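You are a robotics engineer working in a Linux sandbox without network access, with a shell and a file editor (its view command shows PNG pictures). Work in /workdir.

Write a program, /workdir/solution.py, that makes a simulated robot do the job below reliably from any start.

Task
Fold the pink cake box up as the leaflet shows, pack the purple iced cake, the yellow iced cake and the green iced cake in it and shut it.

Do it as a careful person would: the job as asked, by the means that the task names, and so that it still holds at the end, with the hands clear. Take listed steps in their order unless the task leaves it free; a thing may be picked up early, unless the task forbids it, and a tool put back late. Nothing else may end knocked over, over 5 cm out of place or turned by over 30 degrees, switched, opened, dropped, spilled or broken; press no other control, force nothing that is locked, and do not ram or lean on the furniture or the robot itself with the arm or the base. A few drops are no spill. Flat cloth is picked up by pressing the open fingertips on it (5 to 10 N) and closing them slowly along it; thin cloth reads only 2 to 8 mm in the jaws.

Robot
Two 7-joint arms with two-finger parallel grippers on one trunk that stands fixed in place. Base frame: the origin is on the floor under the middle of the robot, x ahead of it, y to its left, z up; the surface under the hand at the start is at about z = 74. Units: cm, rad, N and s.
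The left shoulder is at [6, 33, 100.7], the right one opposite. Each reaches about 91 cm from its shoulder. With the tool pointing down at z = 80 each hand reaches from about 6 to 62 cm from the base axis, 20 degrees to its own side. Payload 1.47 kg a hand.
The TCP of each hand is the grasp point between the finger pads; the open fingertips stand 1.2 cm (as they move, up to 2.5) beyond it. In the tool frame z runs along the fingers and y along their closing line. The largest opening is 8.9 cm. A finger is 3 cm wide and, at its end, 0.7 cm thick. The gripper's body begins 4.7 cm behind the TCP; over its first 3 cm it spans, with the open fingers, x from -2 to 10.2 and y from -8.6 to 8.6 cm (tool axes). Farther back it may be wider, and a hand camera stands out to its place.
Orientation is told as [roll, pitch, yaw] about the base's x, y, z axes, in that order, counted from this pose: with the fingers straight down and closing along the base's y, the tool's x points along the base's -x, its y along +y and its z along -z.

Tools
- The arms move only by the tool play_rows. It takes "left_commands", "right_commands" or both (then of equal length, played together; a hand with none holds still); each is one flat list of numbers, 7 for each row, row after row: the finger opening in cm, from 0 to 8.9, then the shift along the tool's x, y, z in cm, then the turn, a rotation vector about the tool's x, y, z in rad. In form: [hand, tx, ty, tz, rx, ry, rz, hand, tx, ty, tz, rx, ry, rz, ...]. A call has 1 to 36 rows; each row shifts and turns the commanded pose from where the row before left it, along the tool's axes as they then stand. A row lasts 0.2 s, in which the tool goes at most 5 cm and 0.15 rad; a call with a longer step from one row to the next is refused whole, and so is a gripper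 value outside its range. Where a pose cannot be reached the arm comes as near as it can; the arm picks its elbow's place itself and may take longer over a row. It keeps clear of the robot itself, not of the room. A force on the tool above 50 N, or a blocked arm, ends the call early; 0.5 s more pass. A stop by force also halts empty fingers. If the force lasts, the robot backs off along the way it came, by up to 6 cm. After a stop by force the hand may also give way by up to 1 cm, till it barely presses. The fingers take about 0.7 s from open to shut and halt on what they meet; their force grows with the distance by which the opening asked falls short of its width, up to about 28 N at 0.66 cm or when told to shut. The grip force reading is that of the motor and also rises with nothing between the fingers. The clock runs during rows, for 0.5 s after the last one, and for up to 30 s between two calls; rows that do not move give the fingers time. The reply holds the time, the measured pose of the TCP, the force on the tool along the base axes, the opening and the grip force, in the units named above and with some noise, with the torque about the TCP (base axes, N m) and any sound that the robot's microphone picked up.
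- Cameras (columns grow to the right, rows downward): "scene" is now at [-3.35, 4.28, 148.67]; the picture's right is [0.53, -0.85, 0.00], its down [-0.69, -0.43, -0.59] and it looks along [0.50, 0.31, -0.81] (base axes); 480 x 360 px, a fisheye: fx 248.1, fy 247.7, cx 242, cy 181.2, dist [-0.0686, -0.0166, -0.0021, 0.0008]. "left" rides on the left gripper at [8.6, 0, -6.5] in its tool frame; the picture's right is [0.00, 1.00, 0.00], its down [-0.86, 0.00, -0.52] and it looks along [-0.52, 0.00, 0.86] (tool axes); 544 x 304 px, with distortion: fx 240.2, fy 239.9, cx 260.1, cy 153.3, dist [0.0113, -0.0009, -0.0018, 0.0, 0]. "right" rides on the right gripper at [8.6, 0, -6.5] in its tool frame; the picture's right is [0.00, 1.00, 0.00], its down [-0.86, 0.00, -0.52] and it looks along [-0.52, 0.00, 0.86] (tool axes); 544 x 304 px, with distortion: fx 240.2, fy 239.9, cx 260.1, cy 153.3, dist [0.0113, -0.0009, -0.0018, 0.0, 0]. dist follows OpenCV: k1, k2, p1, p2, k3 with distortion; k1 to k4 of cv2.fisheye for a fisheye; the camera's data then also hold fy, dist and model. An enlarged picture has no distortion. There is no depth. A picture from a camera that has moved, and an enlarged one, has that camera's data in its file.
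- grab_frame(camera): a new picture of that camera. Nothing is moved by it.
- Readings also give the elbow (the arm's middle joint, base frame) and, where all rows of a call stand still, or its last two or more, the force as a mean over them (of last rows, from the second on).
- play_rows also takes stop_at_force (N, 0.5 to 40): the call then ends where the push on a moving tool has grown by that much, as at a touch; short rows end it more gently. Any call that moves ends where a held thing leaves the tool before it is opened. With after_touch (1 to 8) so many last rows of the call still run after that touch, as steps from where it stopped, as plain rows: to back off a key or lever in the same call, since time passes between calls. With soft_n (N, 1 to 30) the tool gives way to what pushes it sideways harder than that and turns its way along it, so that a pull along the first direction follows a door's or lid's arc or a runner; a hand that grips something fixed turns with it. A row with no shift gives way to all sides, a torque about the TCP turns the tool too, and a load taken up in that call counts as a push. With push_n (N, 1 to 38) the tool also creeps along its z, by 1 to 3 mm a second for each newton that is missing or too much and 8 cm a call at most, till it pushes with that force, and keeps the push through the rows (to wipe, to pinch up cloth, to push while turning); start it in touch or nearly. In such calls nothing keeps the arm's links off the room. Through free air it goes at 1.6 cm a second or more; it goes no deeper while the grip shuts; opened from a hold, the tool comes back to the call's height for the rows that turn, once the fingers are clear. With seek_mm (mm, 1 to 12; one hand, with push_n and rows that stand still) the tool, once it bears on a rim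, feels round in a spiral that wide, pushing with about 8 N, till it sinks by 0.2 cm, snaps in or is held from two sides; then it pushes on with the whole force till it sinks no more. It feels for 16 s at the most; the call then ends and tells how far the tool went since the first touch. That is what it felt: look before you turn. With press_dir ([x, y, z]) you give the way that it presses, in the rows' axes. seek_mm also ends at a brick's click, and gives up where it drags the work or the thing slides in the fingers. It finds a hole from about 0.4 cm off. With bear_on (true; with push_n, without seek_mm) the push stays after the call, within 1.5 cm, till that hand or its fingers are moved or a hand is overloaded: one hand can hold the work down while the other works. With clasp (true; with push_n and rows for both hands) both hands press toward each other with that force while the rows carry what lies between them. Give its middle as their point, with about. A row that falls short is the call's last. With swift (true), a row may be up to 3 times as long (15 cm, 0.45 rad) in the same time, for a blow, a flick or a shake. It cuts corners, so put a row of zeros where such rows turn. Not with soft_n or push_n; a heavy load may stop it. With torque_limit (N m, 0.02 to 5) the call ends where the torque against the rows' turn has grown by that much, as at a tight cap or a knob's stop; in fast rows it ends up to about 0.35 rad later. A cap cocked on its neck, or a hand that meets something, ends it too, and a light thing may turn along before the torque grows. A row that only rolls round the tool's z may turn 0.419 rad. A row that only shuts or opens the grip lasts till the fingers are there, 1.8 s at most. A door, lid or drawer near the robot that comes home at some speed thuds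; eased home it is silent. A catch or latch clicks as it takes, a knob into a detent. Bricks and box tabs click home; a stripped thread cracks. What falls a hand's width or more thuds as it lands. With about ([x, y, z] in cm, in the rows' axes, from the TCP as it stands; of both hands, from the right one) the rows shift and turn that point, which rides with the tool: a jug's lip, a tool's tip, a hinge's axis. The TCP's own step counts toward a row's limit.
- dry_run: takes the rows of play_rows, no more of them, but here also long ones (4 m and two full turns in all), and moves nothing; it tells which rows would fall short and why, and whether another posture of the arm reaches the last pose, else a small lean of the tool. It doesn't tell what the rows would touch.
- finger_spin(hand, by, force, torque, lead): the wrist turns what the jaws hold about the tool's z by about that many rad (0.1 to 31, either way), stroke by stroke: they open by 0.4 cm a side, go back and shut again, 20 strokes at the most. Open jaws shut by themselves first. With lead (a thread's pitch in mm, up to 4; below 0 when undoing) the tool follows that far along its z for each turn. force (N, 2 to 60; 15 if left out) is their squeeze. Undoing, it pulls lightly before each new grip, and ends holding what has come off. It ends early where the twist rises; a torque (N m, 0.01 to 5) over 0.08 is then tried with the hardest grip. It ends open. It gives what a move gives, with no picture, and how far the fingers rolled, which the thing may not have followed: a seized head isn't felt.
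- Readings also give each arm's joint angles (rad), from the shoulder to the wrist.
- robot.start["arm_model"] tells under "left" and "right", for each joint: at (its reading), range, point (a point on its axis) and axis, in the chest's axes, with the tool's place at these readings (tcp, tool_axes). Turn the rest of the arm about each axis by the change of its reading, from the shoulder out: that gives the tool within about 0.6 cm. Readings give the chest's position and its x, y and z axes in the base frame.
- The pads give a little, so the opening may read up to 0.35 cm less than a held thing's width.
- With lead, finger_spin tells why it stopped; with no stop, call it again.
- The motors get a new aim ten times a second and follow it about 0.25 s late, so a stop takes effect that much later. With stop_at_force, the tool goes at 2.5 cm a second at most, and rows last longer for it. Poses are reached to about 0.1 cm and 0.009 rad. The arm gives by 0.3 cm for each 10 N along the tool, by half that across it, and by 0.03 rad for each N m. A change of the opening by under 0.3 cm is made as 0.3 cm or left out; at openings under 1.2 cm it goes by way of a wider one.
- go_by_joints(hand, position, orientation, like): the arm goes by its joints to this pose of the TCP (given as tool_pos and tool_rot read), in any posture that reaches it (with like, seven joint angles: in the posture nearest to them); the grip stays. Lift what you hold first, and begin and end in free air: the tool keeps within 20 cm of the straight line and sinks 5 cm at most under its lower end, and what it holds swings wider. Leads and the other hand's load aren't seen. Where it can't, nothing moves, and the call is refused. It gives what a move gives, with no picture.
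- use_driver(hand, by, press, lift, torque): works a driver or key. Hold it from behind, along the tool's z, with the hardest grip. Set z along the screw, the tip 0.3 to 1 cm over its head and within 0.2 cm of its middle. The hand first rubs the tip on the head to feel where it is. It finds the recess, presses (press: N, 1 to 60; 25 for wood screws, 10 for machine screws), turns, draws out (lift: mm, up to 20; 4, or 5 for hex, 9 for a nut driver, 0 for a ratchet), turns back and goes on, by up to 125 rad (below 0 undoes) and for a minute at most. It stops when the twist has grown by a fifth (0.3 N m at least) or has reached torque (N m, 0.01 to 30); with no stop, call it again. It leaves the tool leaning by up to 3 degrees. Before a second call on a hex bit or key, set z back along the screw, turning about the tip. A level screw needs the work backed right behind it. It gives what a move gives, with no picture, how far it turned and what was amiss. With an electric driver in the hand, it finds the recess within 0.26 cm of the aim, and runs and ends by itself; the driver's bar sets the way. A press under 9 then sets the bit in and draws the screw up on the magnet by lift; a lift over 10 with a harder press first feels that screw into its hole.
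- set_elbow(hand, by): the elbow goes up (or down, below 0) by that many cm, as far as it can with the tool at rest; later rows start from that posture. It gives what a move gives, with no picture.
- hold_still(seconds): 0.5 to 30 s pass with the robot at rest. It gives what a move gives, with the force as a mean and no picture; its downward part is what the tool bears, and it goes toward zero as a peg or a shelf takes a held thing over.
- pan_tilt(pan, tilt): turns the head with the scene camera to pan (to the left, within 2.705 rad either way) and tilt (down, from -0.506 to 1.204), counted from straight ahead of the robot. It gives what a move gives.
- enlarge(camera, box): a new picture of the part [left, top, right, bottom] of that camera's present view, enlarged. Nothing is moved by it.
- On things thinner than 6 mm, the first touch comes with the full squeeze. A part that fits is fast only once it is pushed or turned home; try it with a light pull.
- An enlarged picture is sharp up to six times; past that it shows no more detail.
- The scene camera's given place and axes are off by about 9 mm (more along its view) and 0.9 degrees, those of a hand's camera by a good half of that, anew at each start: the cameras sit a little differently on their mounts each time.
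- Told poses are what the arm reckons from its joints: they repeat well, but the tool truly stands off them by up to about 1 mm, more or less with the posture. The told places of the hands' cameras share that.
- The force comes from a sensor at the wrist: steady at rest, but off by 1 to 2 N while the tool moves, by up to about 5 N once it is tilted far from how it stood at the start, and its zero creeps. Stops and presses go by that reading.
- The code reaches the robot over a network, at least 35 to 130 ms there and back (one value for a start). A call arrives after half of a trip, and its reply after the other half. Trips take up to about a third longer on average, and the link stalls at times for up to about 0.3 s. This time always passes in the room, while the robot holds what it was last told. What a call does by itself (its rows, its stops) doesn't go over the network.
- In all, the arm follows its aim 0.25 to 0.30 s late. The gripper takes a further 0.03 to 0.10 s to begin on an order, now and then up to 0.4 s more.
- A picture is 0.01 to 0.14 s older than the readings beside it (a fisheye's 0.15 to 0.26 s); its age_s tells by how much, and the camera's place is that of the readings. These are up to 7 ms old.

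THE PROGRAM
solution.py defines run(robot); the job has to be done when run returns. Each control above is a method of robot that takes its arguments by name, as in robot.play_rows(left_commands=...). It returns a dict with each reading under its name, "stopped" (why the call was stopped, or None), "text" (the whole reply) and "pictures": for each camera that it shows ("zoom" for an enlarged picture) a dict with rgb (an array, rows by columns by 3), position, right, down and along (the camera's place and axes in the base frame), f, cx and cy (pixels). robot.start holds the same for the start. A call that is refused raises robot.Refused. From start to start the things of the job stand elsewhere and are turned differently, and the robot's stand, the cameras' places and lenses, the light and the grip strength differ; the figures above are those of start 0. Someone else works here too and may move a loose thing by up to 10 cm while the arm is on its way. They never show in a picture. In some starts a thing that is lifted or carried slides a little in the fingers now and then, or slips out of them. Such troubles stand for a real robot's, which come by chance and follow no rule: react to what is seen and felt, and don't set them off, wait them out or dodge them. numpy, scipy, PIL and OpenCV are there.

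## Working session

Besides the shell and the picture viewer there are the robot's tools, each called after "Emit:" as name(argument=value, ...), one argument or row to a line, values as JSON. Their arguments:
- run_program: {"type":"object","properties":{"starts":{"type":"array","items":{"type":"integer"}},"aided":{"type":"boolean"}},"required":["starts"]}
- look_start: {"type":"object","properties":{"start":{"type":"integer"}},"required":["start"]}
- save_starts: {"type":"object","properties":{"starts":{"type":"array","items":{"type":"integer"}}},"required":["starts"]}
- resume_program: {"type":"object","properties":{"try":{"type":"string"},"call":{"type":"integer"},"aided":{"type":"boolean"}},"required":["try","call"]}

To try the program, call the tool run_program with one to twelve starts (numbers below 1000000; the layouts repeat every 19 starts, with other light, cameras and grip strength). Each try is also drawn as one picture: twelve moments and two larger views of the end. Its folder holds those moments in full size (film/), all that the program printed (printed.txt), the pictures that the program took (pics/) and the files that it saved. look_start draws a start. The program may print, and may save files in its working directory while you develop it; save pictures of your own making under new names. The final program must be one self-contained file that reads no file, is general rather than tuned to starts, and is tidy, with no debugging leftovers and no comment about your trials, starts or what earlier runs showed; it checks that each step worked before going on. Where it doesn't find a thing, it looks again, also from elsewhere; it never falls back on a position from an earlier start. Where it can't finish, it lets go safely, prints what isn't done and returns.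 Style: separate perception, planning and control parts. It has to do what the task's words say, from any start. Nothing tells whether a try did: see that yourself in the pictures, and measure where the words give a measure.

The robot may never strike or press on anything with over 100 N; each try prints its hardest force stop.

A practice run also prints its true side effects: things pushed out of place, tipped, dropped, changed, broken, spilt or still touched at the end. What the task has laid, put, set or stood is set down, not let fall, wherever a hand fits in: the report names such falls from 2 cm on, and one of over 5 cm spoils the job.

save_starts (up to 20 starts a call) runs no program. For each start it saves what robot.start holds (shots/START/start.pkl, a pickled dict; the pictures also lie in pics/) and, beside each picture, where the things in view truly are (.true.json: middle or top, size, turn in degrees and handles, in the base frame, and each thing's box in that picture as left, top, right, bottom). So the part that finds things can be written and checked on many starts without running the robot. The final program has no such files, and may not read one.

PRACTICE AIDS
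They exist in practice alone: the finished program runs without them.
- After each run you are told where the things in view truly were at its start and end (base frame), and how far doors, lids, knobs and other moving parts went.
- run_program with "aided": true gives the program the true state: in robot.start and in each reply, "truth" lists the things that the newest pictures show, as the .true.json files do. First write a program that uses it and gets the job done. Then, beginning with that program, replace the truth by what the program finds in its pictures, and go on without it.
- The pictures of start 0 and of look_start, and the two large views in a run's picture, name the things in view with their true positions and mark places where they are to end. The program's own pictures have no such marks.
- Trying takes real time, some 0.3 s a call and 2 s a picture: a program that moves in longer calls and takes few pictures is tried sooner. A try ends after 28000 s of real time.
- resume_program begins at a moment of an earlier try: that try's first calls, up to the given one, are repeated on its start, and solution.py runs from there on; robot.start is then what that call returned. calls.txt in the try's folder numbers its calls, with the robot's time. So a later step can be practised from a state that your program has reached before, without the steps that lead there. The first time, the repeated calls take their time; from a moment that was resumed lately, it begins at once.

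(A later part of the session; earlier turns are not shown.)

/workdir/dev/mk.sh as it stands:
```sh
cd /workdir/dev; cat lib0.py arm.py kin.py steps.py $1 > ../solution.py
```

```bash
cd /workdir; cat src/p2.py; cat src/dbg.py; cat src/mk.sh
```

```text
# ======================================================================================================
# Perception
# ======================================================================================================

# Colours as (log red/green, log blue/green), once a camera's cast is taken off.
PINK = vec(0.33, 0.0)
ICING = {'purple': ((0.09, 0.12), (0.5, 0.7)), 'yellow': ((-0.06, -1.6), (0.32, -0.38)),
         'green': ((-0.7, -1.0), (-0.13, -0.18))}      # lowest and highest, in light and in shade
ICING_LOW, ICING_HIGH = 1.1, 2.3

Cake = namedtuple('Cake', 'centre yaw misfit')


class Camera:
    """What has been learnt about a camera: its colour cast, and its error (turn, shift, swelling of edges)."""

    def __init__(self, name):
        self.name = name
        self.cast = np.zeros(2)
        self.error = np.zeros(7)
        self.spread = vec(*[0.016] * 3, *[0.9] * 3, 0.5) * (1.0 if name == SCENE else 0.6)


class Picture:
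    def __init__(self, data, camera):
        self.data, self.camera = data, camera
        self.rgb = cv2.GaussianBlur(np.asarray(data['rgb'], np.float32), (0, 0), 0.7)
        self.axes = vec(data['right'], data['down'], data['along']).T
        self.mount = np.eye(3) if camera.name == SCENE else self.axes

    @property
    def eye(self):
        return self.data['position'] + self.mount @ self.camera.error[3:6]

    def project(self, points):
        axes = Rotation.from_rotvec(self.mount @ self.camera.error[:3]).as_matrix() @ self.axes
        x, y, z = np.moveaxis((points - self.eye) @ axes, -1, 0)
        z = np.maximum(z, 0.3 * np.hypot(x, y) + 1e-6)
        a, b, k = x / z, y / z, self.data.get('dist')
        r2 = a * a + b * b + 1e-12
        if self.data.get('model') == 'fisheye':
            t = np.arctan(np.sqrt(r2))
            gain = t * np.polyval([*k[::-1], 1], t * t) / np.sqrt(r2)
            a, b = a * gain, b * gain
        elif k is not None:
            gain = np.polyval([k[4], k[1], k[0], 1], r2)
            a, b = (a * gain + 2 * k[2] * a * b + k[3] * (r2 + 2 * a * a),
                    b * gain + 2 * k[3] * a * b + k[2] * (r2 + 2 * b * b))
        focal = self.data['f']
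        return np.stack([focal * a + self.data['cx'], self.data.get('fy', focal) * b + self.data['cy']], -1)

    def colours(self, pixels=None):
        """Colours without the cast, at a 2-D array of pixels or of the whole picture; black outside it."""
        rgb = self.rgb if pixels is None else cv2.remap(self.rgb, pixels.astype(np.float32), None, cv2.INTER_LINEAR)
        return rgb / np.exp(vec(self.camera.cast[0], 0, self.camera.cast[1]))

    def colours_at(self, points):
        return self.colours(self.project(points))


def tint(rgb):
    return np.log((rgb[..., ::2] + 4) / (rgb[..., 1:2] + 4))


def is_card(rgb):
    redness, blueness = np.moveaxis(tint(rgb), -1, 0)
    return (redness > 0.14) & (blueness > -0.25)


def is_table(rgb):
    redness, blueness = np.moveaxis(tint(rgb), -1, 0)
    return (blueness - redness > 0.2) & (redness < -0.03) & (blueness > 0.03)


def plan_view(centre, half_x, half_y, cell):
    """A level grid of points round a centre; rows run along y, columns along x."""
    x, y = np.meshgrid(np.arange(-half_x, half_x + cell / 2, cell), np.arange(-half_y, half_y + cell / 2, cell))
    return centre + np.stack([x, y, 0 * x], -1)


def fill(image, corners, value):
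    hull = cv2.convexHull(np.round(np.clip(corners, -4000, 4000) * 16).astype(np.int32).reshape(-1, 2))
    cv2.fillConvexPoly(image, hull, value, cv2.LINE_AA, 4)


def silhouette(picture, box):
    mask = np.zeros(picture.rgb.shape[:2], np.uint8)
    for slab in box.slabs().values():
        fill(mask, picture.project(slab), 255)
    return mask


def covered(mask, pixels):
    return cv2.remap(mask, pixels.astype(np.float32), None, cv2.INTER_NEAREST) > 127


# ------------------------------------------------------------------------------------------ the box

def search_box(picture, box):
    """Match the box's shape over the whole table; returns the best frame and how well it fits (0 to 1)."""
    cell, reach, (x, y, z) = 0.5, 36, box.frame.origin
    grid = plan_view(vec(50, 10, z), 70, 85, cell)
    rgb = picture.colours_at(grid)
    card = (is_card(rgb) & (tint(rgb)[..., 1] < 0.3)).astype(np.float32)
    table = is_table(rgb).astype(np.float32)
    trial, best = Box(None), (-np.inf, box.frame)
    trial.angles = box.angles
    for yaw in range(-180, 180, 4):
        trial.frame = Frame(x, y, z, yaw)
        shape = np.zeros((int(2 * reach / cell) + 1,) * 2, np.uint8)
        for slab in trial.slabs().values():
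            sight = slab - picture.eye
            shadow = picture.eye + sight * (z - picture.eye[2]) / sight[..., 2:]
            fill(shape, ((shadow - trial.frame.origin)[..., :2] + reach) / cell, 255)
        shape = (shape > 127).astype(np.float32)
        ring = cv2.dilate(shape, np.ones((9, 9))) - shape
        score = (cv2.filter2D(card - table, -1, shape) - cv2.filter2D(card, -1, ring)) / shape.sum()
        row, column = np.unravel_index(score.argmax(), score.shape)
        if score[row, column] > best[0]:
            best = (score[row, column], Frame(*grid[row, column], yaw))
    return best[1], best[0]


def learn_cast(picture, box):
    """Take the camera's colour cast from the flat blank."""
    rgb = picture.colours_at(box.frame.to_world(plan_view(MIDDLE, 6, 16, 1)))
    card = is_card(rgb)
    if card.sum() > 60:
        picture.camera.cast = picture.camera.cast + np.median(tint(rgb)[card], 0) - PINK


def rim_points(box):
    """Points along the edges of the firm panels (box frame), with the edge's direction, the way out of the
    panel, the panel's normal and whether the edge is a crease."""
    rows = []
    for name, (rot, shift) in fold_up(box.angles).items():
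        if not box.is_firm(name):
            continue
        outline = PANELS[name].outline
        creases = [p for n, p in PANELS.items() if p.parent and name in (n, p.parent)]
        for start, end in zip(outline, np.roll(outline, -1, 0)):
            length = norm(end - start)
            along = (end - start) / length
            out = np.cross(along, UP)
            out *= np.sign(out @ (start - outline.mean(0)))
            crease = any(abs(((start + end) / 2 - p.hinge) @ p.outward) < 0.01 for p in creases)
            rows += [[rot @ (start + along * s) + shift, rot @ along, rot @ out, rot @ UP, crease * UP]
                     for s in np.arange(0.45, length - 0.3, 0.5)]
    return np.array(rows).transpose(1, 0, 2)


class Outline:
    """The places where one picture shows card meeting table, each paired with a point of the box."""

    def __init__(self, picture, box, rim, reach):
        points, along, out, face, crease = rim
        world, rot = box.frame.to_world(points), box.frame.rot
        sight = world - picture.eye
        across = np.cross(sight, along @ rot.T)
        across /= norm(across)[:, None]
        across *= np.sign(np.sum(across * (out @ rot.T), 1))[:, None]
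        face = face @ rot.T
        swell = -HALF * np.sign(np.sum(face * sight, 1)) * np.sum(face * across, 1)
        swell = np.where(crease[:, 2] > 0, HALF, np.maximum(swell, 0.3 * swell))
        world = world + across * swell[:, None]
        pixels = picture.project(world)
        tangent = picture.project(world + 0.1 * along @ rot.T) - pixels
        normal = tangent[:, ::-1] * (1, -1) / (norm(tangent)[:, None] + 1e-9)
        scale = np.sum((picture.project(world + 0.1 * across) - pixels) * normal, 1) / 0.1
        normal *= np.sign(scale)[:, None]
        clear = 2.5 + np.abs(scale)[:, None, None] * vec(0.15, 0.5)[:, None]
        free = ~covered(silhouette(picture, box), pixels[:, None] + clear * normal[:, None]).any(1)
        free &= (sight @ picture.axes[:, 2] > 0.5 * norm(sight))
        free &= np.all((pixels > 4) & (pixels < vec(*picture.rgb.shape[1::-1]) - 5), 1)
        self.picture, self.points = picture, box.frame.to_local(world[free])
        self.normal, self.seen, self.misses = normal[free], pixels[free], 0
        if free.any():
            self._find_edges(reach * np.median(np.abs(scale[free])))

    def _find_edges(self, reach):
        """Search along each normal, in half pixels, for card on the inside and table on the outside."""
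        gap, count = 7, int(2 * reach) + 2
        steps = np.arange(-count - gap, count + gap + 1) / 2
        rgb = self.picture.colours(self.seen[:, None] + steps[:, None] * self.normal[:, None])
        card, table, redness = is_card(rgb), is_table(rgb), rgb[..., 0] - 1.06 * rgb[..., 1]
        valid = card[:, :-2 * gap] & table[:, 2 * gap:]
        drop = np.where(valid, (redness[:, :-4] - redness[:, 4:])[:, gap - 2:2 - gap], 0)
        first = drop.argmax(1)
        window = np.take_along_axis(redness, first[:, None] + np.arange(2 * gap + 1), 1)
        inside, outside = window[:, :2].mean(1, keepdims=True), window[:, -2:].mean(1, keepdims=True)
        share = np.clip((window - outside) / np.maximum(inside - outside, 1), 0, 1).sum(1)
        offset = steps[first] + (share - 0.5) / 2
        found = drop.max(1) > 2
        self.misses = int(np.sum(~found & (table[:, :gap].all(1) | card[:, -gap:].all(1))))
        self.seen = (self.seen + offset[:, None] * self.normal)[found]
        self.points, self.normal = self.points[found], self.normal[found]

    def residuals(self, frame):
        pixels = self.picture.project(frame.to_world(self.points))
        return np.sum((pixels - self.seen) * self.normal, 1) + self.picture.camera.error[6]


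def fit_box(box, pictures, calibrate=False, reaches=(1.2, 0.5, 0.3)):
    """Move the box's frame onto its outline in the pictures; with calibrate, fit the cameras' errors too.
    Returns the share of the outline that agrees, and its length in points."""
    cameras = list(dict.fromkeys(p.camera for p in pictures)) if calibrate else []
    state = np.concatenate([box.frame.origin, [box.frame.yaw]] + [c.error for c in cameras])
    prior = np.concatenate([state[:4], np.zeros(7 * len(cameras))])
    spread = np.concatenate([(2, 2, 1e-4, 5)] + [c.spread for c in cameras])
    rim = rim_points(box)

    def residuals(values):
        box.frame = Frame(*values[:4])
        for i, camera in enumerate(cameras):
            camera.error = values[4 + 7 * i:11 + 7 * i]
        return np.concatenate([outline.residuals(box.frame) for outline in outlines])

    for reach in reaches:
        outlines = [Outline(picture, box, rim, reach) for picture in pictures]
        for _ in range(5):
            misfit = residuals(state)
            slope = np.stack([residuals(state + 1e-4 * step) - misfit for step in np.eye(len(state))], 1) / 1e-4
            weight = 1 / (1 + (misfit / (2.5 * reach)) ** 2)
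            state = state - np.linalg.solve(slope.T @ (weight[:, None] * slope) + np.diag(spread ** -2.0),
                                            slope.T @ (weight * misfit) + (state - prior) / spread ** 2)
        misfit = residuals(state)
    agreeing = int(np.sum(np.abs(misfit) < 2.5))
    return agreeing / max(1, len(misfit) + sum(outline.misses for outline in outlines)), agreeing


def draw_box(picture, slabs):
    """The box as the picture should show it: 0 for table, 120 for the card's cut edges, 240 for its faces."""
    image, eye = np.zeros(picture.rgb.shape[:2], np.uint8), picture.eye
    for slab in sorted(slabs.values(), key=lambda s: 10 * s[..., 2].mean() - norm(s.mean((0, 1)) - eye)):
        pixels = picture.project(slab)
        fill(image, pixels, 120)
        fill(image, pixels[norm(slab.mean(1) - eye).argmin()], 240)
    return image


def measure_crease(box, pictures, name, lowest, highest):
    """The angle of one crease at which the drawn box looks most like the pictures."""
    seen = []
    for picture in pictures:
        rgb = picture.colours()
        other = cv2.morphologyEx((~is_card(rgb) & ~is_table(rgb)).astype(np.uint8), cv2.MORPH_OPEN, np.ones((7, 7)))
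        seen.append((np.interp(tint(rgb)[..., 0], (-0.1, 0.28), (0, 240)).astype(np.float32),
                     1 - cv2.dilate(other, np.ones((5, 5)))))

    def misfit(angle):
        slabs = box.slabs({**box.angles, name: angle})
        return sum(np.sum(np.abs(draw_box(picture, slabs) - image) * usable)
                   for picture, (image, usable) in zip(pictures, seen))

    rough = min(np.arange(lowest, highest + 1, 2.0), key=misfit)
    return min(rough + np.arange(-1.5, 2, 0.5), key=misfit)


# ---------------------------------------------------------------------------------------- the cakes

def icing_mask(rgb, colour):
    shade, (lowest, highest) = tint(rgb), ICING[colour]
    mask = np.all((shade > lowest) & (shade < highest), -1) & (rgb.max(-1) > 24)
    mask = cv2.morphologyEx(mask.astype(np.uint8), cv2.MORPH_CLOSE, np.ones((5, 5)))
    return cv2.morphologyEx(mask, cv2.MORPH_OPEN, np.ones((5, 5)))


def find_cakes(picture, colour, near, reach):
    """The ovals of that icing within reach of a point on the table that stand free on table or card."""
    cell, middle = 0.1 if reach < 20 else 0.2, (ICING_LOW + ICING_HIGH) / 2
    grid = plan_view(near + middle * UP, reach, reach, cell)
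    rgb = picture.colours_at(grid)
    ground = is_table(rgb) | (is_card(rgb) & (tint(rgb)[..., 1] > -0.15))
    bearings = np.arange(0, 360, 10)
    normals = np.stack([cos(bearings), sin(bearings)], 1)
    waves = np.column_stack([normals, cos(2 * bearings), sin(2 * bearings), np.ones(len(bearings))])
    found = []
    for contour in cv2.findContours(icing_mask(rgb, colour), cv2.RETR_EXTERNAL, cv2.CHAIN_APPROX_NONE)[0]:
        if not 11 < cv2.contourArea(contour) * cell ** 2 < 34:
            continue
        edge = grid[contour[:, 0, 1], contour[:, 0, 0]]
        sight = edge.mean(0) - picture.eye
        smear = sight[:2] / sight[2] * (ICING_HIGH - ICING_LOW) / 2
        support = (edge[:, :2] @ normals.T).max(0) - np.abs(normals @ smear)
        x, y, c, s, radius = shape = np.linalg.lstsq(waves, support, rcond=None)[0]
        misfit = np.std(support - waves @ shape) + abs(radius - 2.5) + abs(np.hypot(c, s) - 0.4)
        ring = np.abs(norm(grid[..., :2] - (x, y)) - 4.8) < 0.5
        if misfit < 0.85 and ground[ring].mean() > 0.45:
            found.append(Cake(vec(x, y, near[2]), heading(c, s) / 2, misfit))
    return found


def icing_share(picture, colour, point):
    """How much of the top of a cake standing at the point shows that icing."""
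    return icing_mask(picture.colours_at(plan_view(point + 2.4 * UP, 1.6, 1.6, 0.1)), colour).mean()


# ---------------------------------------------------------------------------------------- the table

class Table:
    """The free table top as the pictures show it, and how far it reaches to each side of the blank."""
    CELL = 0.25

    def __init__(self, pictures, box, cakes):
        middle = box.frame.to_world(MIDDLE)
        self.grid = grid = plan_view(middle, 60, 70, self.CELL)
        free = np.zeros(grid.shape[:2], np.uint8)
        for slab in box.slabs().values():
            fill(free, (slab - grid[0, 0])[..., :2] / self.CELL, 1)
        free = cv2.dilate(free, np.ones((9, 9))) > 0
        for cake in cakes:
            free |= norm(grid - cake.centre) < 5
        for picture in pictures:
            rgb = picture.colours_at(grid)
            table = is_table(rgb)
            if table.any():
                free |= table & (rgb[..., 2] > 0.55 * np.percentile(rgb[table, 2], 70))
        blocked = cv2.morphologyEx((~free).astype(np.uint8), cv2.MORPH_OPEN, np.ones((5, 5)))
        self.room = cv2.distanceTransform(1 - blocked, cv2.DIST_L2, 5) * self.CELL
        x, y = grid[0, :, 0], grid[:, 0, 1]
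        self.front, self.far = self._run(x, middle[0], blocked[np.abs(y - middle[1]) < 12].sum(0))
        self.right, self.left = self._run(y, middle[1], blocked[:, (x > self.front + 3) & (x < self.far - 3)].sum(1))

    def _run(self, places, start, blocked):
        ends = places[blocked * self.CELL > 3]
        return ends[ends < start].max(initial=places[0]), ends[ends > start].min(initial=places[-1])

    def free_spots(self, radius):
        return self.grid[::4, ::4][self.room[::4, ::4] > radius]


# ---- DEBUG (not part of the final program)
import pickle, base64, zlib, time, traceback, sys
_print=print; _f=open('dbg.txt','w',buffering=1) if __name__!='__main__' else None
def print(*a,**k):
    _print(*a,**{**k,'file':_f})
    if str(a[0]).startswith(('Could','Not done','The box','END')): _print(*a)
np.set_printoptions(precision=2, suppress=True, linewidth=200)
TN={'near side':'left side','far side':'right side','near front ear':'left front ear','far front ear':'right front ear','near back ear':'left back ear','far back ear':'right back ear','near wing':'left lid wing','far wing':'right lid wing','flap':'lid flap'}
AB={'right side':'RS','left side':'LS','right front ear':'RFE','left front ear':'LFE','right back ear':'RBE','left back ear':'LBE','front wall':'FW','wall top':'WT','inner wall':'IW','back wall':'BW','lid':'LID','left lid wing':'LW','right lid wing':'RW','lid flap':'FL'}
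G={'n':0,'truth':{},'job':None,'fit':None,'log':[]}
def T(): return f"[{G['n']} {G['job'].rig.readings['time']:.0f}s]"
def angs(): return ' '.join(f"{v}={G['truth'][k]['now']:.0f}" for k,v in AB.items() if k in G['truth'] and abs(G['truth'][k]['now'])>0.5)
def boxerr(f):
    t=G['truth'].get('pink cake box')
    return f"at {f.origin} {f.yaw:.1f}"+(f" err {f.origin[:2]-t['centre'][:2]} {wrap(f.yaw-t['yaw']):.1f}" if t else '')
_call=Rig.call
def call(self,control,**a):
    G['n']+=1; r=_call(self,control,**a)
    for t in r.get('truth') or []: G['truth'][t['name'].replace('pink cake box ','')]=t
    for ln in r.get('text','').split('\n'):
        if 'heard' in ln: print('   ',T(),ln)
    if r.get('stopped') and 'as much as was asked' not in r['stopped']: print('    STOP',T(),r['stopped'])
    for h in (LEFT,RIGHT):
        if h+'_contact_force' in r and norm(r[h+'_contact_force'])>40: print('    FORCE',T(),h,r[h+'_contact_force'])
    if control=='go_by_joints':
        e=np.abs(np.array(r[a['hand']+'_joint angles'])-a['like']).max()
        if e>0.25: print('    posture',T(),np.array(a['like']),r[a['hand']+'_joint angles'])
    return r
Rig.call=call
_ua=Hand.update_aim
def ua(self,lost):
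    a=self.aim; _ua(self,lost)
    if not lost and self.aim is not a: print('    SHORT',T(),self.side,self.aim[0]-a[0],round(Rotation.from_matrix(a[1].T@self.aim[1]).magnitude(),3),self.read('joint angles'))
Hand.update_aim=ua
def record(kind,box,pictures,**k):
    if KEEP: G['log'].append(dict(kind=kind,n=G['n'],frame=(*box.frame.origin,box.frame.yaw),angles=dict(box.angles),loose=set(box.loose),truth=dict(G['truth']),
        pics=[(p.camera.name,p.camera.cast.copy(),p.camera.error.copy(),{**p.data,'rgb':cv2.imencode('.png',np.asarray(p.data['rgb']))[1]}) for p in pictures],**k))
_fit=fit_box
def fit_box(box,pictures,calibrate=False,reaches=(1.2,0.5,0.3)):
    record('fit',box,pictures,calibrate=calibrate,reaches=reaches)
    r=_fit(box,pictures,calibrate,reaches); print('    fit',T(),''.join(p.camera.name[0] for p in pictures),f'{r[0]:.2f}/{r[1]}',boxerr(box.frame))
    if calibrate: print('      ',*[f"{c.name[0]} {np.degrees(c.error[:3])} {c.error[3:]} {c.cast}" for c in G['job'].rig.cameras.values()])
    return r
_mc=measure_crease
def measure_crease(box,pictures,name,lo,hi):
    record('crease',box,pictures,name=name,lo=lo,hi=hi)
    a=_mc(box,pictures,name,lo,hi); t=G['truth'].get(TN.get(name,name)); print('    crease',name,a,'true',t and t['now']); return a
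measure_crease=measure_crease
_sc=Job.see_cake
def sc(self,colour,pictures,near,reach):
    record('cake',self.box,pictures if reach<20 or colour=='purple' else [],colour=colour,near=near,reach=reach)
    r=_sc(self,colour,pictures,near,reach); c=self.cakes.get(colour); t=G['truth'].get(colour+' iced cake')
    if not r or reach<20 or (t and norm(c.centre[:2]-t['centre'][:2])>1): print('    cake',T(),colour,len(pictures),*((c.centre[:2],round(c.yaw),round(c.misfit,2)) if r else ('NONE',)),*(('err',c.centre[:2]-t['centre'][:2],round(wrap(c.yaw-t['yaw'],-90,180)),t['tilt']) if r and t else (t and t['centre'],)))
    return r
Job.see_cake=sc
_is=icing_share
def icing_share(picture,colour,point):
    record('share',G['job'].box,[picture],colour=colour,point=point)
    r=_is(picture,colour,point); t=G['truth'].get(colour+' iced cake'); print('    share',T(),colour,round(r,2),*((t['centre']-point,t['yaw'],t['tilt']) if t else ()),[G['job'].rig.readings[h+'_gripper_force'] for h in (LEFT,RIGHT)]); return r
_mt=Job.map_table
def mt(self,pictures):
    record('table',self.box,pictures); _mt(self,pictures); t=self.table; print('    table',vec(t.front,t.far,t.right,t.left))
Job.map_table=mt
_hd=Hand.hold_down
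def hd(self,*a,**k): _hd(self,*a,**k); print('    hold',T(),self.force(),self.strain)
Hand.hold_down=hd
_touch=Hand.touch
def touch(self,*a,**k):
    r=_touch(self,*a,**k)
    if VERBOSE: print('    touch',T(),self.side[0],self.pose(True).tip,self.force()-r)
    return r
Hand.touch=touch
def state(job):
    r=job.rig
    return base64.b64encode(zlib.compress(pickle.dumps(dict(n=G['n'],start={k:START[k] for k in('arm_model','chest position','chest axes')},frame=(*job.box.frame.origin,job.box.frame.yaw),angles=job.box.angles,loose=job.box.loose,
        cams={k:vars(c) for k,c in r.cameras.items()},wall=r.wall,hands={k:(h.aim,h.gap,h.strain) for k,h in r.hands.items()},readings={k:v for k,v in r.readings.items() if k not in('pictures','truth','arm_model')},
        cakes={k:tuple(c) for k,c in job.cakes.items()},goal=job.goal and tuple(job.goal.origin),hold=[k for k,v in globals().items() if v is job.hold and v is not None],
        table=job.table and {**vars(job.table),'grid':job.table.grid[::4,::4].astype('f4'),'room':job.table.room[::4,::4].round(1).astype('f2')},overview=r.overview and {**r.overview.data,'rgb':None})))).decode()
def restore(robot,s):
    s=pickle.loads(zlib.decompress(base64.b64decode(s))); robot.start={**s['readings'],**s['start']}; job=Job(robot); r=job.rig; G['n']=s['n']
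    job.box.frame=Frame(*s['frame']); job.box.angles=s['angles']; job.box.loose=s['loose']; r.wall=s['wall']
    for k,c in s['cams'].items(): vars(r.cameras[k]).update(c)
    for k,h in s['hands'].items(): r.hands[k].aim,r.hands[k].gap,r.hands[k].strain=h
    job.cakes={k:Cake(*c) for k,c in s['cakes'].items()}; job.goal=s['goal'] and Frame(*s['goal']); job.hold=globals()[s['hold'][0]] if s['hold'] else None
    if s['table']:
        job.table=Table.__new__(Table); vars(job.table).update(s['table'])
        for k in('grid','room'): setattr(job.table,k,getattr(job.table,k).astype(float).repeat(4,0).repeat(4,1))
    if s['overview']: r.overview=Picture({**s['overview'],'rgb':np.zeros((360,480,3),'u1')},r.cameras[SCENE])
    return job
def run(robot):
    global START
    job=restore(robot,STATE) if STATE else Job(robot); START=robot.start; G['job']=job; t0=time.time()
    steps=job.steps(); persist=job.persist; Job.ATTEMPTS=TRIES
    def p(title,*a):
        i=[s[0] for s in steps].index(title); open(f'state{i}.txt','w').write(state(job))
        print(f'STEP {i}',T(),title,f'real {time.time()-t0:.0f} cpu {time.process_time():.0f}'); r=persist(title,*a); print('   =',angs()); return r
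    job.persist=p; job.steps=lambda: steps[FIRST:LAST]
    try: (EXTRA(job) if EXTRA else job.run())
    except Exception: traceback.print_exc(file=sys.stdout); traceback.print_exc(file=_f)
    print('END',T(),f'real {time.time()-t0:.0f}')
    if KEEP: pickle.dump(G['log'],open('log.pkl','wb'))
STATE=None; FIRST=0; LAST=None; KEEP=True; VERBOSE=True; TRIES=Job.ATTEMPTS; EXTRA=None
#!/bin/bash
# mk.sh            -> final ; mk.sh dbg 'PYCODE' ; mk.sh resume RUN STEP 'PYCODE'
cd /workdir/src; cat p1.py p2.py p3.py p4.py p5.py > ../solution.py
if [ "$1" = dbg ]; then cat dbg.py >> ../solution.py; echo "$2" >> ../solution.py; fi
if [ "$1" = resume ]; then cat dbg.py >> ../solution.py; f=$(find ../runs/$2* -name state$3.txt); echo "STATE='$(cat $f)'; FIRST=$3" >> ../solution.py; echo "$4" >> ../solution.py; ls -d ../runs/$2*; grep "^STEP $3 " ../runs/$2*/printed.txt; fi
python3 -m pyflakes ../solution.py 2>/dev/null | head; python3 -c "exec(open('/workdir/solution.py').read())"; wc -l ../solution.py
```

```bash
cd /workdir; ls; ls -d */052* 052* 2>/dev/null; cat dev/logs.py
```

```text
dev
pics
runs
shots
solution.py
src
start0
runs/052_start1
runs/052_start12
runs/052_start15
runs/052_start18
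import pickle,glob,sys,time
exec(''.join(open(f'/workdir/src/p{i}.py').read() for i in (1,2,3)))
np.set_printoptions(precision=2,suppress=True,linewidth=200)
def entries(pattern,kind=None):
    for f in sorted(glob.glob(f'/workdir/runs/{pattern}/**/log.pkl',recursive=True)):
        for e in pickle.load(open(f,'rb')):
            if kind in (None,e['kind']): e['run']=f.split('/')[3]; yield e
def unpack(e):
    box=Box(Frame(*e['frame'])); box.angles=dict(e['angles']); box.loose=set(e['loose']); cams={}; pics=[]
    for name,cast,err,d in e['pics']:
        c=cams.setdefault(name,Camera(name)); c.cast,c.error=cast.copy(),err.copy()
        pics.append(Picture({**d,'rgb':cv2.imdecode(d['rgb'],1)},c))
    return box,pics
def tile(ims,cols,w,out='/tmp/a.png',labels=None):
    ims=[cv2.resize(np.clip(i,0,255).astype('u1'),(w,int(w*i.shape[0]/i.shape[1])),interpolation=cv2.INTER_AREA if i.shape[1]>w else cv2.INTER_CUBIC) for i in ims]; h=max(i.shape[0] for i in ims)
    ims=[np.pad(i,((0,h-i.shape[0]),(0,0),(0,0))) for i in ims]
    for i,l in zip(ims,labels or []): cv2.putText(i,l,(3,12),0,0.42,(255,255,0))
    while len(ims)%cols: ims.append(ims[0]*0)
    cv2.imwrite(out,np.vstack([np.hstack(ims[i:i+cols]) for i in range(0,len(ims),cols)])[...,::-1])
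```

```bash
cd /workdir/runs; ls 052_start15 | head -40; for s in 15; do cut -c1-170 $(find 052_start$s -name dbg.txt); done
```

```text
calls.txt
dbg.txt
film
film.png
log.pkl
pics
printed.txt
solution.py
state0.txt
state1.txt
state2.txt
state3.txt
state4.txt
state5.txt
state6.txt
state7.txt
state8.txt
state9.txt
STEP 0 [0 0s] find the blank and the cakes real 0 cpu 1
    fit [3 3s] s 0.93/192 at [57.84 18.44 74.  ] -77.8 err [2.24 0.04] 1.2
    touch [8 21s] l [-0.01  5.53  0.32] [-0.06  0.22  0.4 ]
    fit [24 41s] lllsls 0.96/1111 at [55.69 18.44 74.  ] -78.7 err [0.09 0.04] 0.3
       l [ 0.49 -0.28 -1.15] [-0.05  0.15  0.13  0.04] [-0.02 -0.01] r [0. 0. 0.] [0. 0. 0. 0.] [0. 0.] s [ 0.73  1.26 -0.71] [ 0.62  0.38 -1.02  0.05] [-0.03 -0.02]
    table [ 34.84  83.84 -15.48  49.27]
    fit [35 61s] lllslrrsss 0.95/1850 at [55.7  18.45 74.  ] -78.7 err [0.1  0.05] 0.3
       l [ 0.5  -0.28 -1.13] [-0.05  0.16  0.13  0.04] [-0.02 -0.  ] r [-0.08 -0.69 -0.49] [ 0.34 -0.38  0.96 -0.28] [-0.04 -0.02] s [ 0.75  1.28 -0.71] [ 0.52  0.28 -0.8
    table [ 34.59  83.84 -26.22  49.28]
   = 
STEP 1 [38 61s] slide the blank into place real 100 cpu 29
    fit [45 83s] lrs 0.98/345 at [55.67 18.38 74.  ] -78.7 err [ 0.07 -0.02] 0.3
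    cake [50 90s] green 1 [68.98 -6.18] -78 0.16 err [-0.02  0.12] 0 0
    STOP [53 95s] stopped in row 5 (right hand): the held thing left the tool; the commanded pose is now the measured one
    share [57 98s] green 0.96 [ 0.02 -0.02  1.2 ] -78.0 0 [0.0, 0.8]
    share [61 103s] green 0.93 [0.01 0.07 1.2 ] -89.0 0 [0.1, 1.6]
    share [65 107s] green 1.0 [0.01 0.07 1.2 ] -90.0 0 [0.2, 0.1]
    fit [72 113s] lrs 1.00/353 at [55.67 18.4  74.  ] -78.7 err [ 0.07 -0.  ] 0.3
    cake [73 113s] green 1 NONE [69.1, -19.4, 75.2]
    fit [82 124s] lrs 0.88/383 at [55.69 18.42 74.  ] -78.7 err [0.09 0.02] 0.3
    touch [84 129s] l [-8.88  5.55  0.72] [0.22 0.06 0.3 ]
    touch [86 133s] r [ 8.93 -5.56  0.67] [-0.2   0.04  0.9 ]
    fit [95 146s] lrs 0.17/52 at [42.67  3.47 74.  ] -48.0 err [-5.93 -4.93] 7.0
    fit [97 146s] lrs 0.91/300 at [48.7   8.41 74.  ] -55.5 err [0.1  0.01] -0.5
    posture [100 155s] [ 0.7   0.02  0.01  2.37 -0.    0.47  0.7 ] [0.429, 0.023, 0.274, 2.375, -0.014, 0.466, 0.717]
    fit [105 157s] lrs 0.87/363 at [48.71  8.47 74.  ] -55.5 err [0.11 0.07] -0.5
    touch [107 162s] l [-4.92  9.31  0.71] [-0.28 -0.41  0.5 ]
    touch [109 166s] r [ 4.85 -9.28  0.64] [ 0.25 -0.17  0.6 ]
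    fit [118 179s] lrs 0.14/52 at [49.4   2.68 74.  ] -3.6 err [ 0.7  -1.52] 17.4
    fit [120 179s] lrs 0.96/337 at [48.72  4.16 74.  ] -21.5 err [ 0.02 -0.04] -0.5
    fit [128 190s] lrs 0.89/410 at [48.73  4.18 74.  ] -21.5 err [ 0.03 -0.02] -0.5
    touch [130 194s] l [-1.75 10.35  0.71] [ 0.13 -0.06  1.4 ]
    touch [132 199s] r [  1.78 -10.3    0.67] [-0.39 -0.37  0.5 ]
    fit [141 209s] lrs 0.94/350 at [49.21  2.91 74.  ] -10.8 err [ 0.01 -0.09] 0.2
    fit [149 216s] lrs 0.90/462 at [49.23  2.93 74.  ] -10.9 err [ 0.03 -0.07] 0.1
    touch [151 220s] l [-0.79 10.47  0.71] [-0.37 -0.17  0.9 ]
    touch [153 224s] r [  0.79 -10.42   0.67] [-0.2  -0.04  1.2 ]
    fit [162 233s] lrs 0.94/378 at [49.59  2.56 74.  ] -5.9 err [-0.01 -0.04] 0.1
    posture [165 238s] [ 0.52  0.02  0.    2.37 -0.    0.47  0.53] [0.262, 0.024, 0.269, 2.37, -0.016, 0.468, 0.545]
    fit [170 240s] lrs 0.88/469 at [49.6   2.62 74.  ] -5.9 err [-0.    0.02] 0.1
    touch [172 244s] l [-0.37 10.43  0.72] [-0.19 -0.12  1.1 ]
    touch [174 248s] r [  0.34 -10.48   0.64] [-0.04 -0.61  0.3 ]
    fit [183 258s] lrs 0.95/380 at [49.79  2.51 74.  ] -3.6 err [-0.01 -0.09] 0.4
    fit [191 265s] lrs 0.88/479 at [49.81  2.56 74.  ] -3.6 err [ 0.01 -0.04] 0.4
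    touch [193 270s] l [-0.18 10.47  0.71] [-0.41  0.17  1.  ]
    touch [195 274s] r [  0.24 -10.44   0.65] [-0.38 -0.32  0.7 ]
    fit [204 284s] lrs 0.96/382 at [49.7  2.3 74. ] -2.2 err [ 0.  -0.1] -0.2
    fit [222 317s] llrrs 0.96/1021 at [49.68  2.46 74.  ] -2.6 err [-0.02  0.06] -0.6
       l [ 0.46 -0.34 -0.78] [-0.06  0.11  0.23 -0.22] [-0.02 -0.  ] r [-0.08 -0.83 -0.18] [ 0.4  -0.33  0.85  0.  ] [-0.03 -0.02] s [ 0.99  1.14 -1.  ] [ 0.44  0.42 -1.1
   = LS=1 LBE=1
STEP 2 [222 317s] fold the near side real 363 cpu 47
    fit [226 321s] rs 0.95/295 at [49.74  2.48 74.  ] -2.5 err [0.04 0.08] -0.5
    touch [230 330s] l [2.04 0.04 1.12] [ 0.11 -0.2   0.9 ]
    hold [232 334s] [ 2.81 -0.28 31.  ] [-0.93  0.37  0.  ]
    fit [237 340s] rs 0.87/256 at [49.75  2.42 74.  ] -2.7 err [-0.05  0.12] -0.7
    touch [239 344s] r [-12.22   0.01   0.31] [-0.28 -0.41  0.2 ]
    fit [253 376s] rs 0.87/190 at [49.78  2.43 74.  ] -2.8 err [-0.02  0.13] -0.8
    crease near side 121.5 true 87.0
    crease near front ear -27.0 true -13.3
    crease near side 122.0 true 87.0
    crease near back ear -31.5 true -13.3
    crease near side 122.0 true 87.0
   = LS=87 LFE=-13 LBE=-13
STEP 3 [253 376s] fold the far side real 431 cpu 51
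    SHORT [255 386s] left [-0.84  0.29 -1.98] 0.042 [0.262, 0.698, 0.037, 1.7, 0.808, 1.159, -0.248]
    fit [260 390s] ls 0.90/269 at [49.78  2.4  74.  ] -2.7 err [-0.02  0.1 ] -0.7
    touch [264 398s] r [-0.99 -0.05  0.68] [ 0.2  -0.09  1.  ]
    hold [266 402s] [-4.66 -1.02 30.8 ] [-0.27 -0.56  0.  ]
    fit [271 408s] ls 0.91/256 at [49.93  2.51 74.  ] -2.6 err [0.03 0.11] -0.6
    touch [273 412s] l [12.07  0.03  0.35] [ 0.09  0.2  -0.1 ]
    fit [289 447s] ls 0.85/169 at [49.83  2.48 74.  ] -2.6 err [0.03 0.08] -0.6
    crease far side 87.5 true 87.5
    crease far front ear -17.5 true -14.7
    crease far side 87.5 true 87.5
    crease far back ear -15.0 true -14.7
    crease far side 87.0 true 87.5
   = RS=88 LS=87 RFE=-15 LFE=-13 RBE=-15 LBE=-13
STEP 4 [289 447s] fold the far back ear real 504 cpu 56
    fit [294 454s] ls 0.83/194 at [49.86  2.49 74.  ] -2.5 err [-0.04  0.09] -0.5
    fit [301 473s] ls 0.79/179 at [49.86  2.49 74.  ] -2.5 err [-0.04  0.09] -0.5
    crease far back ear 86.0 true 84.2
   = RS=81 LS=87 RFE=-15 LFE=-13 RBE=84 LBE=-13
STEP 5 [301 473s] fold the near back ear real 532 cpu 58
    fit [305 479s] ls 0.63/106 at [49.86  2.47 74.  ] -2.6 err [-0.04  0.07] -0.6
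    fit [307 479s] ls 0.00/0 at [119.5   7.   74. ] -92.0 err [69.6  4.6] -90.0
Could not fold the near back ear: the box is not where it was, and is not to be seen
    SHORT [310 488s] right [-0.21 -0.42 -2.06] 0.034 [0.525, 0.565, -0.103, 2.386, -0.74, -0.667, -1.33]
    fit [315 495s] ls 0.87/206 at [49.82  2.45 74.  ] -2.6 err [-0.08  0.05] -0.6
    touch [318 500s] r [-0.99 -0.04  0.67] [0.29 0.21 0.4 ]
    hold [321 505s] [-6.49 -0.39 31.2 ] [-0.22 -0.59  0.  ]
    fit [325 511s] ls 0.66/106 at [49.89  2.52 74.  ] -2.7 err [-0.01  0.12] -0.7
    fit [332 529s] ls 0.80/183 at [49.93  2.5  74.  ] -2.6 err [0.03 0.1 ] -0.6
    crease near back ear 113.5 true 83.6
   = RS=81 LS=81 RFE=-15 LFE=-13 RBE=84 LBE=84
STEP 6 [332 529s] fold the far front ear real 594 cpu 63
    SHORT [334 537s] right [-0.21 -0.42 -2.  ] 0.036 [0.524, 0.565, -0.101, 2.386, -0.74, -0.665, -1.328]
    fit [339 542s] rs 0.85/197 at [49.93  2.5  74.  ] -2.5 err [0.03 0.1 ] -0.5
    touch [342 549s] l [0.04 2.55 0.6 ] [ 0.62 -0.37  0.9 ]
    hold [344 553s] [-0.97 -0.74 30.5 ] [-0.59  0.26  0.  ]
    fit [348 557s] rs 0.90/159 at [50.01  2.49 74.  ] -2.7 err [0.01 0.09] -0.7
    fit [355 575s] rs 0.86/178 at [50.03  2.52 74.  ] -2.7 err [0.03 0.12] -0.7
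    crease far front ear 81.0 true 81.2
   = RS=86 LS=81 RFE=81 LFE=-13 RBE=84 LBE=84
STEP 7 [355 575s] fold the near front ear real 642 cpu 66
    fit [359 581s] rs 0.89/126 at [50.01  2.48 74.  ] -2.8 err [0.01 0.08] -0.8
    fit [366 600s] rs 0.80/192 at [50.01  2.44 74.  ] -2.8 err [0.01 0.04] -0.8
    crease near front ear 109.5 true 82.8
   = RS=86 LS=83 RFE=81 LFE=83 RBE=84 LBE=84
STEP 8 [366 600s] raise the front wall real 670 cpu 68
    fit [371 608s] rs 0.89/190 at [50.04  2.43 74.  ] -2.7 err [0.04 0.03] -0.7
    touch [373 611s] r [  0.04 -15.01   0.32] [0.19 0.21 0.1 ]
    fit [383 633s] rs 0.98/99 at [50.04  2.53 74.  ] -2.8 err [0.04 0.13] -0.8
    crease front wall 43.5 true 38.6
   = RS=84 LS=82 RFE=81 LFE=83 RBE=84 LBE=84 FW=39 WT=10 IW=1
STEP 9 [383 633s] roll the inner wall over the ears real 707 cpu 69
    fit [388 640s] rs 0.84/132 at [50.05  2.51 74.  ] -2.7 err [0.05 0.11] -0.7
    STOP [394 653s] stopped in row 4 (right hand): the held thing left the tool; the commanded pose is now the measured one
    STOP [396 656s] stopped in row 7 (right hand): the held thing left the tool; the commanded pose is now the measured one
Could not roll the inner wall over the ears: the tabs did not click home
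    SHORT [407 675s] left [-0.58  0.17 -1.71] 0.021 [0.286, 0.401, 0.084, 2.176, 1.129, 0.667, -0.639]
    fit [412 680s] rs 0.83/118 at [49.98  2.57 74.  ] -3.1 err [0.08 0.07] -0.1
    touch [415 686s] l [0.03 2.57 0.6 ] [ 0.41 -0.18  0.7 ]
    hold [417 690s] [-1.04 -1.06 30.8 ] [-0.63  0.29  0.  ]
    fit [422 695s] rs 0.83/139 at [50.03  2.5  74.  ] -3.3 err [0.03 0.1 ] -0.3
    STOP [433 717s] stopped in row 4 (right hand): the held thing left the tool; the commanded pose is now the measured one
Could not roll the inner wall over the ears: the tabs did not click home
    SHORT [440 731s] left [-0.6   0.17 -1.78] 0.026 [0.302, 0.41, 0.059, 2.162, 1.119, 0.689, -0.637]
   = RS=88 LS=87 RFE=85 LFE=85 RBE=84 LBE=83 FW=52 WT=53 IW=41
Not done: roll the inner wall over the ears, fold the near wing, fold the far wing, fold the flap, raise the back wall, pack the purple cake, pack the yellow cake, pack t
END [441 732s] real 818
```

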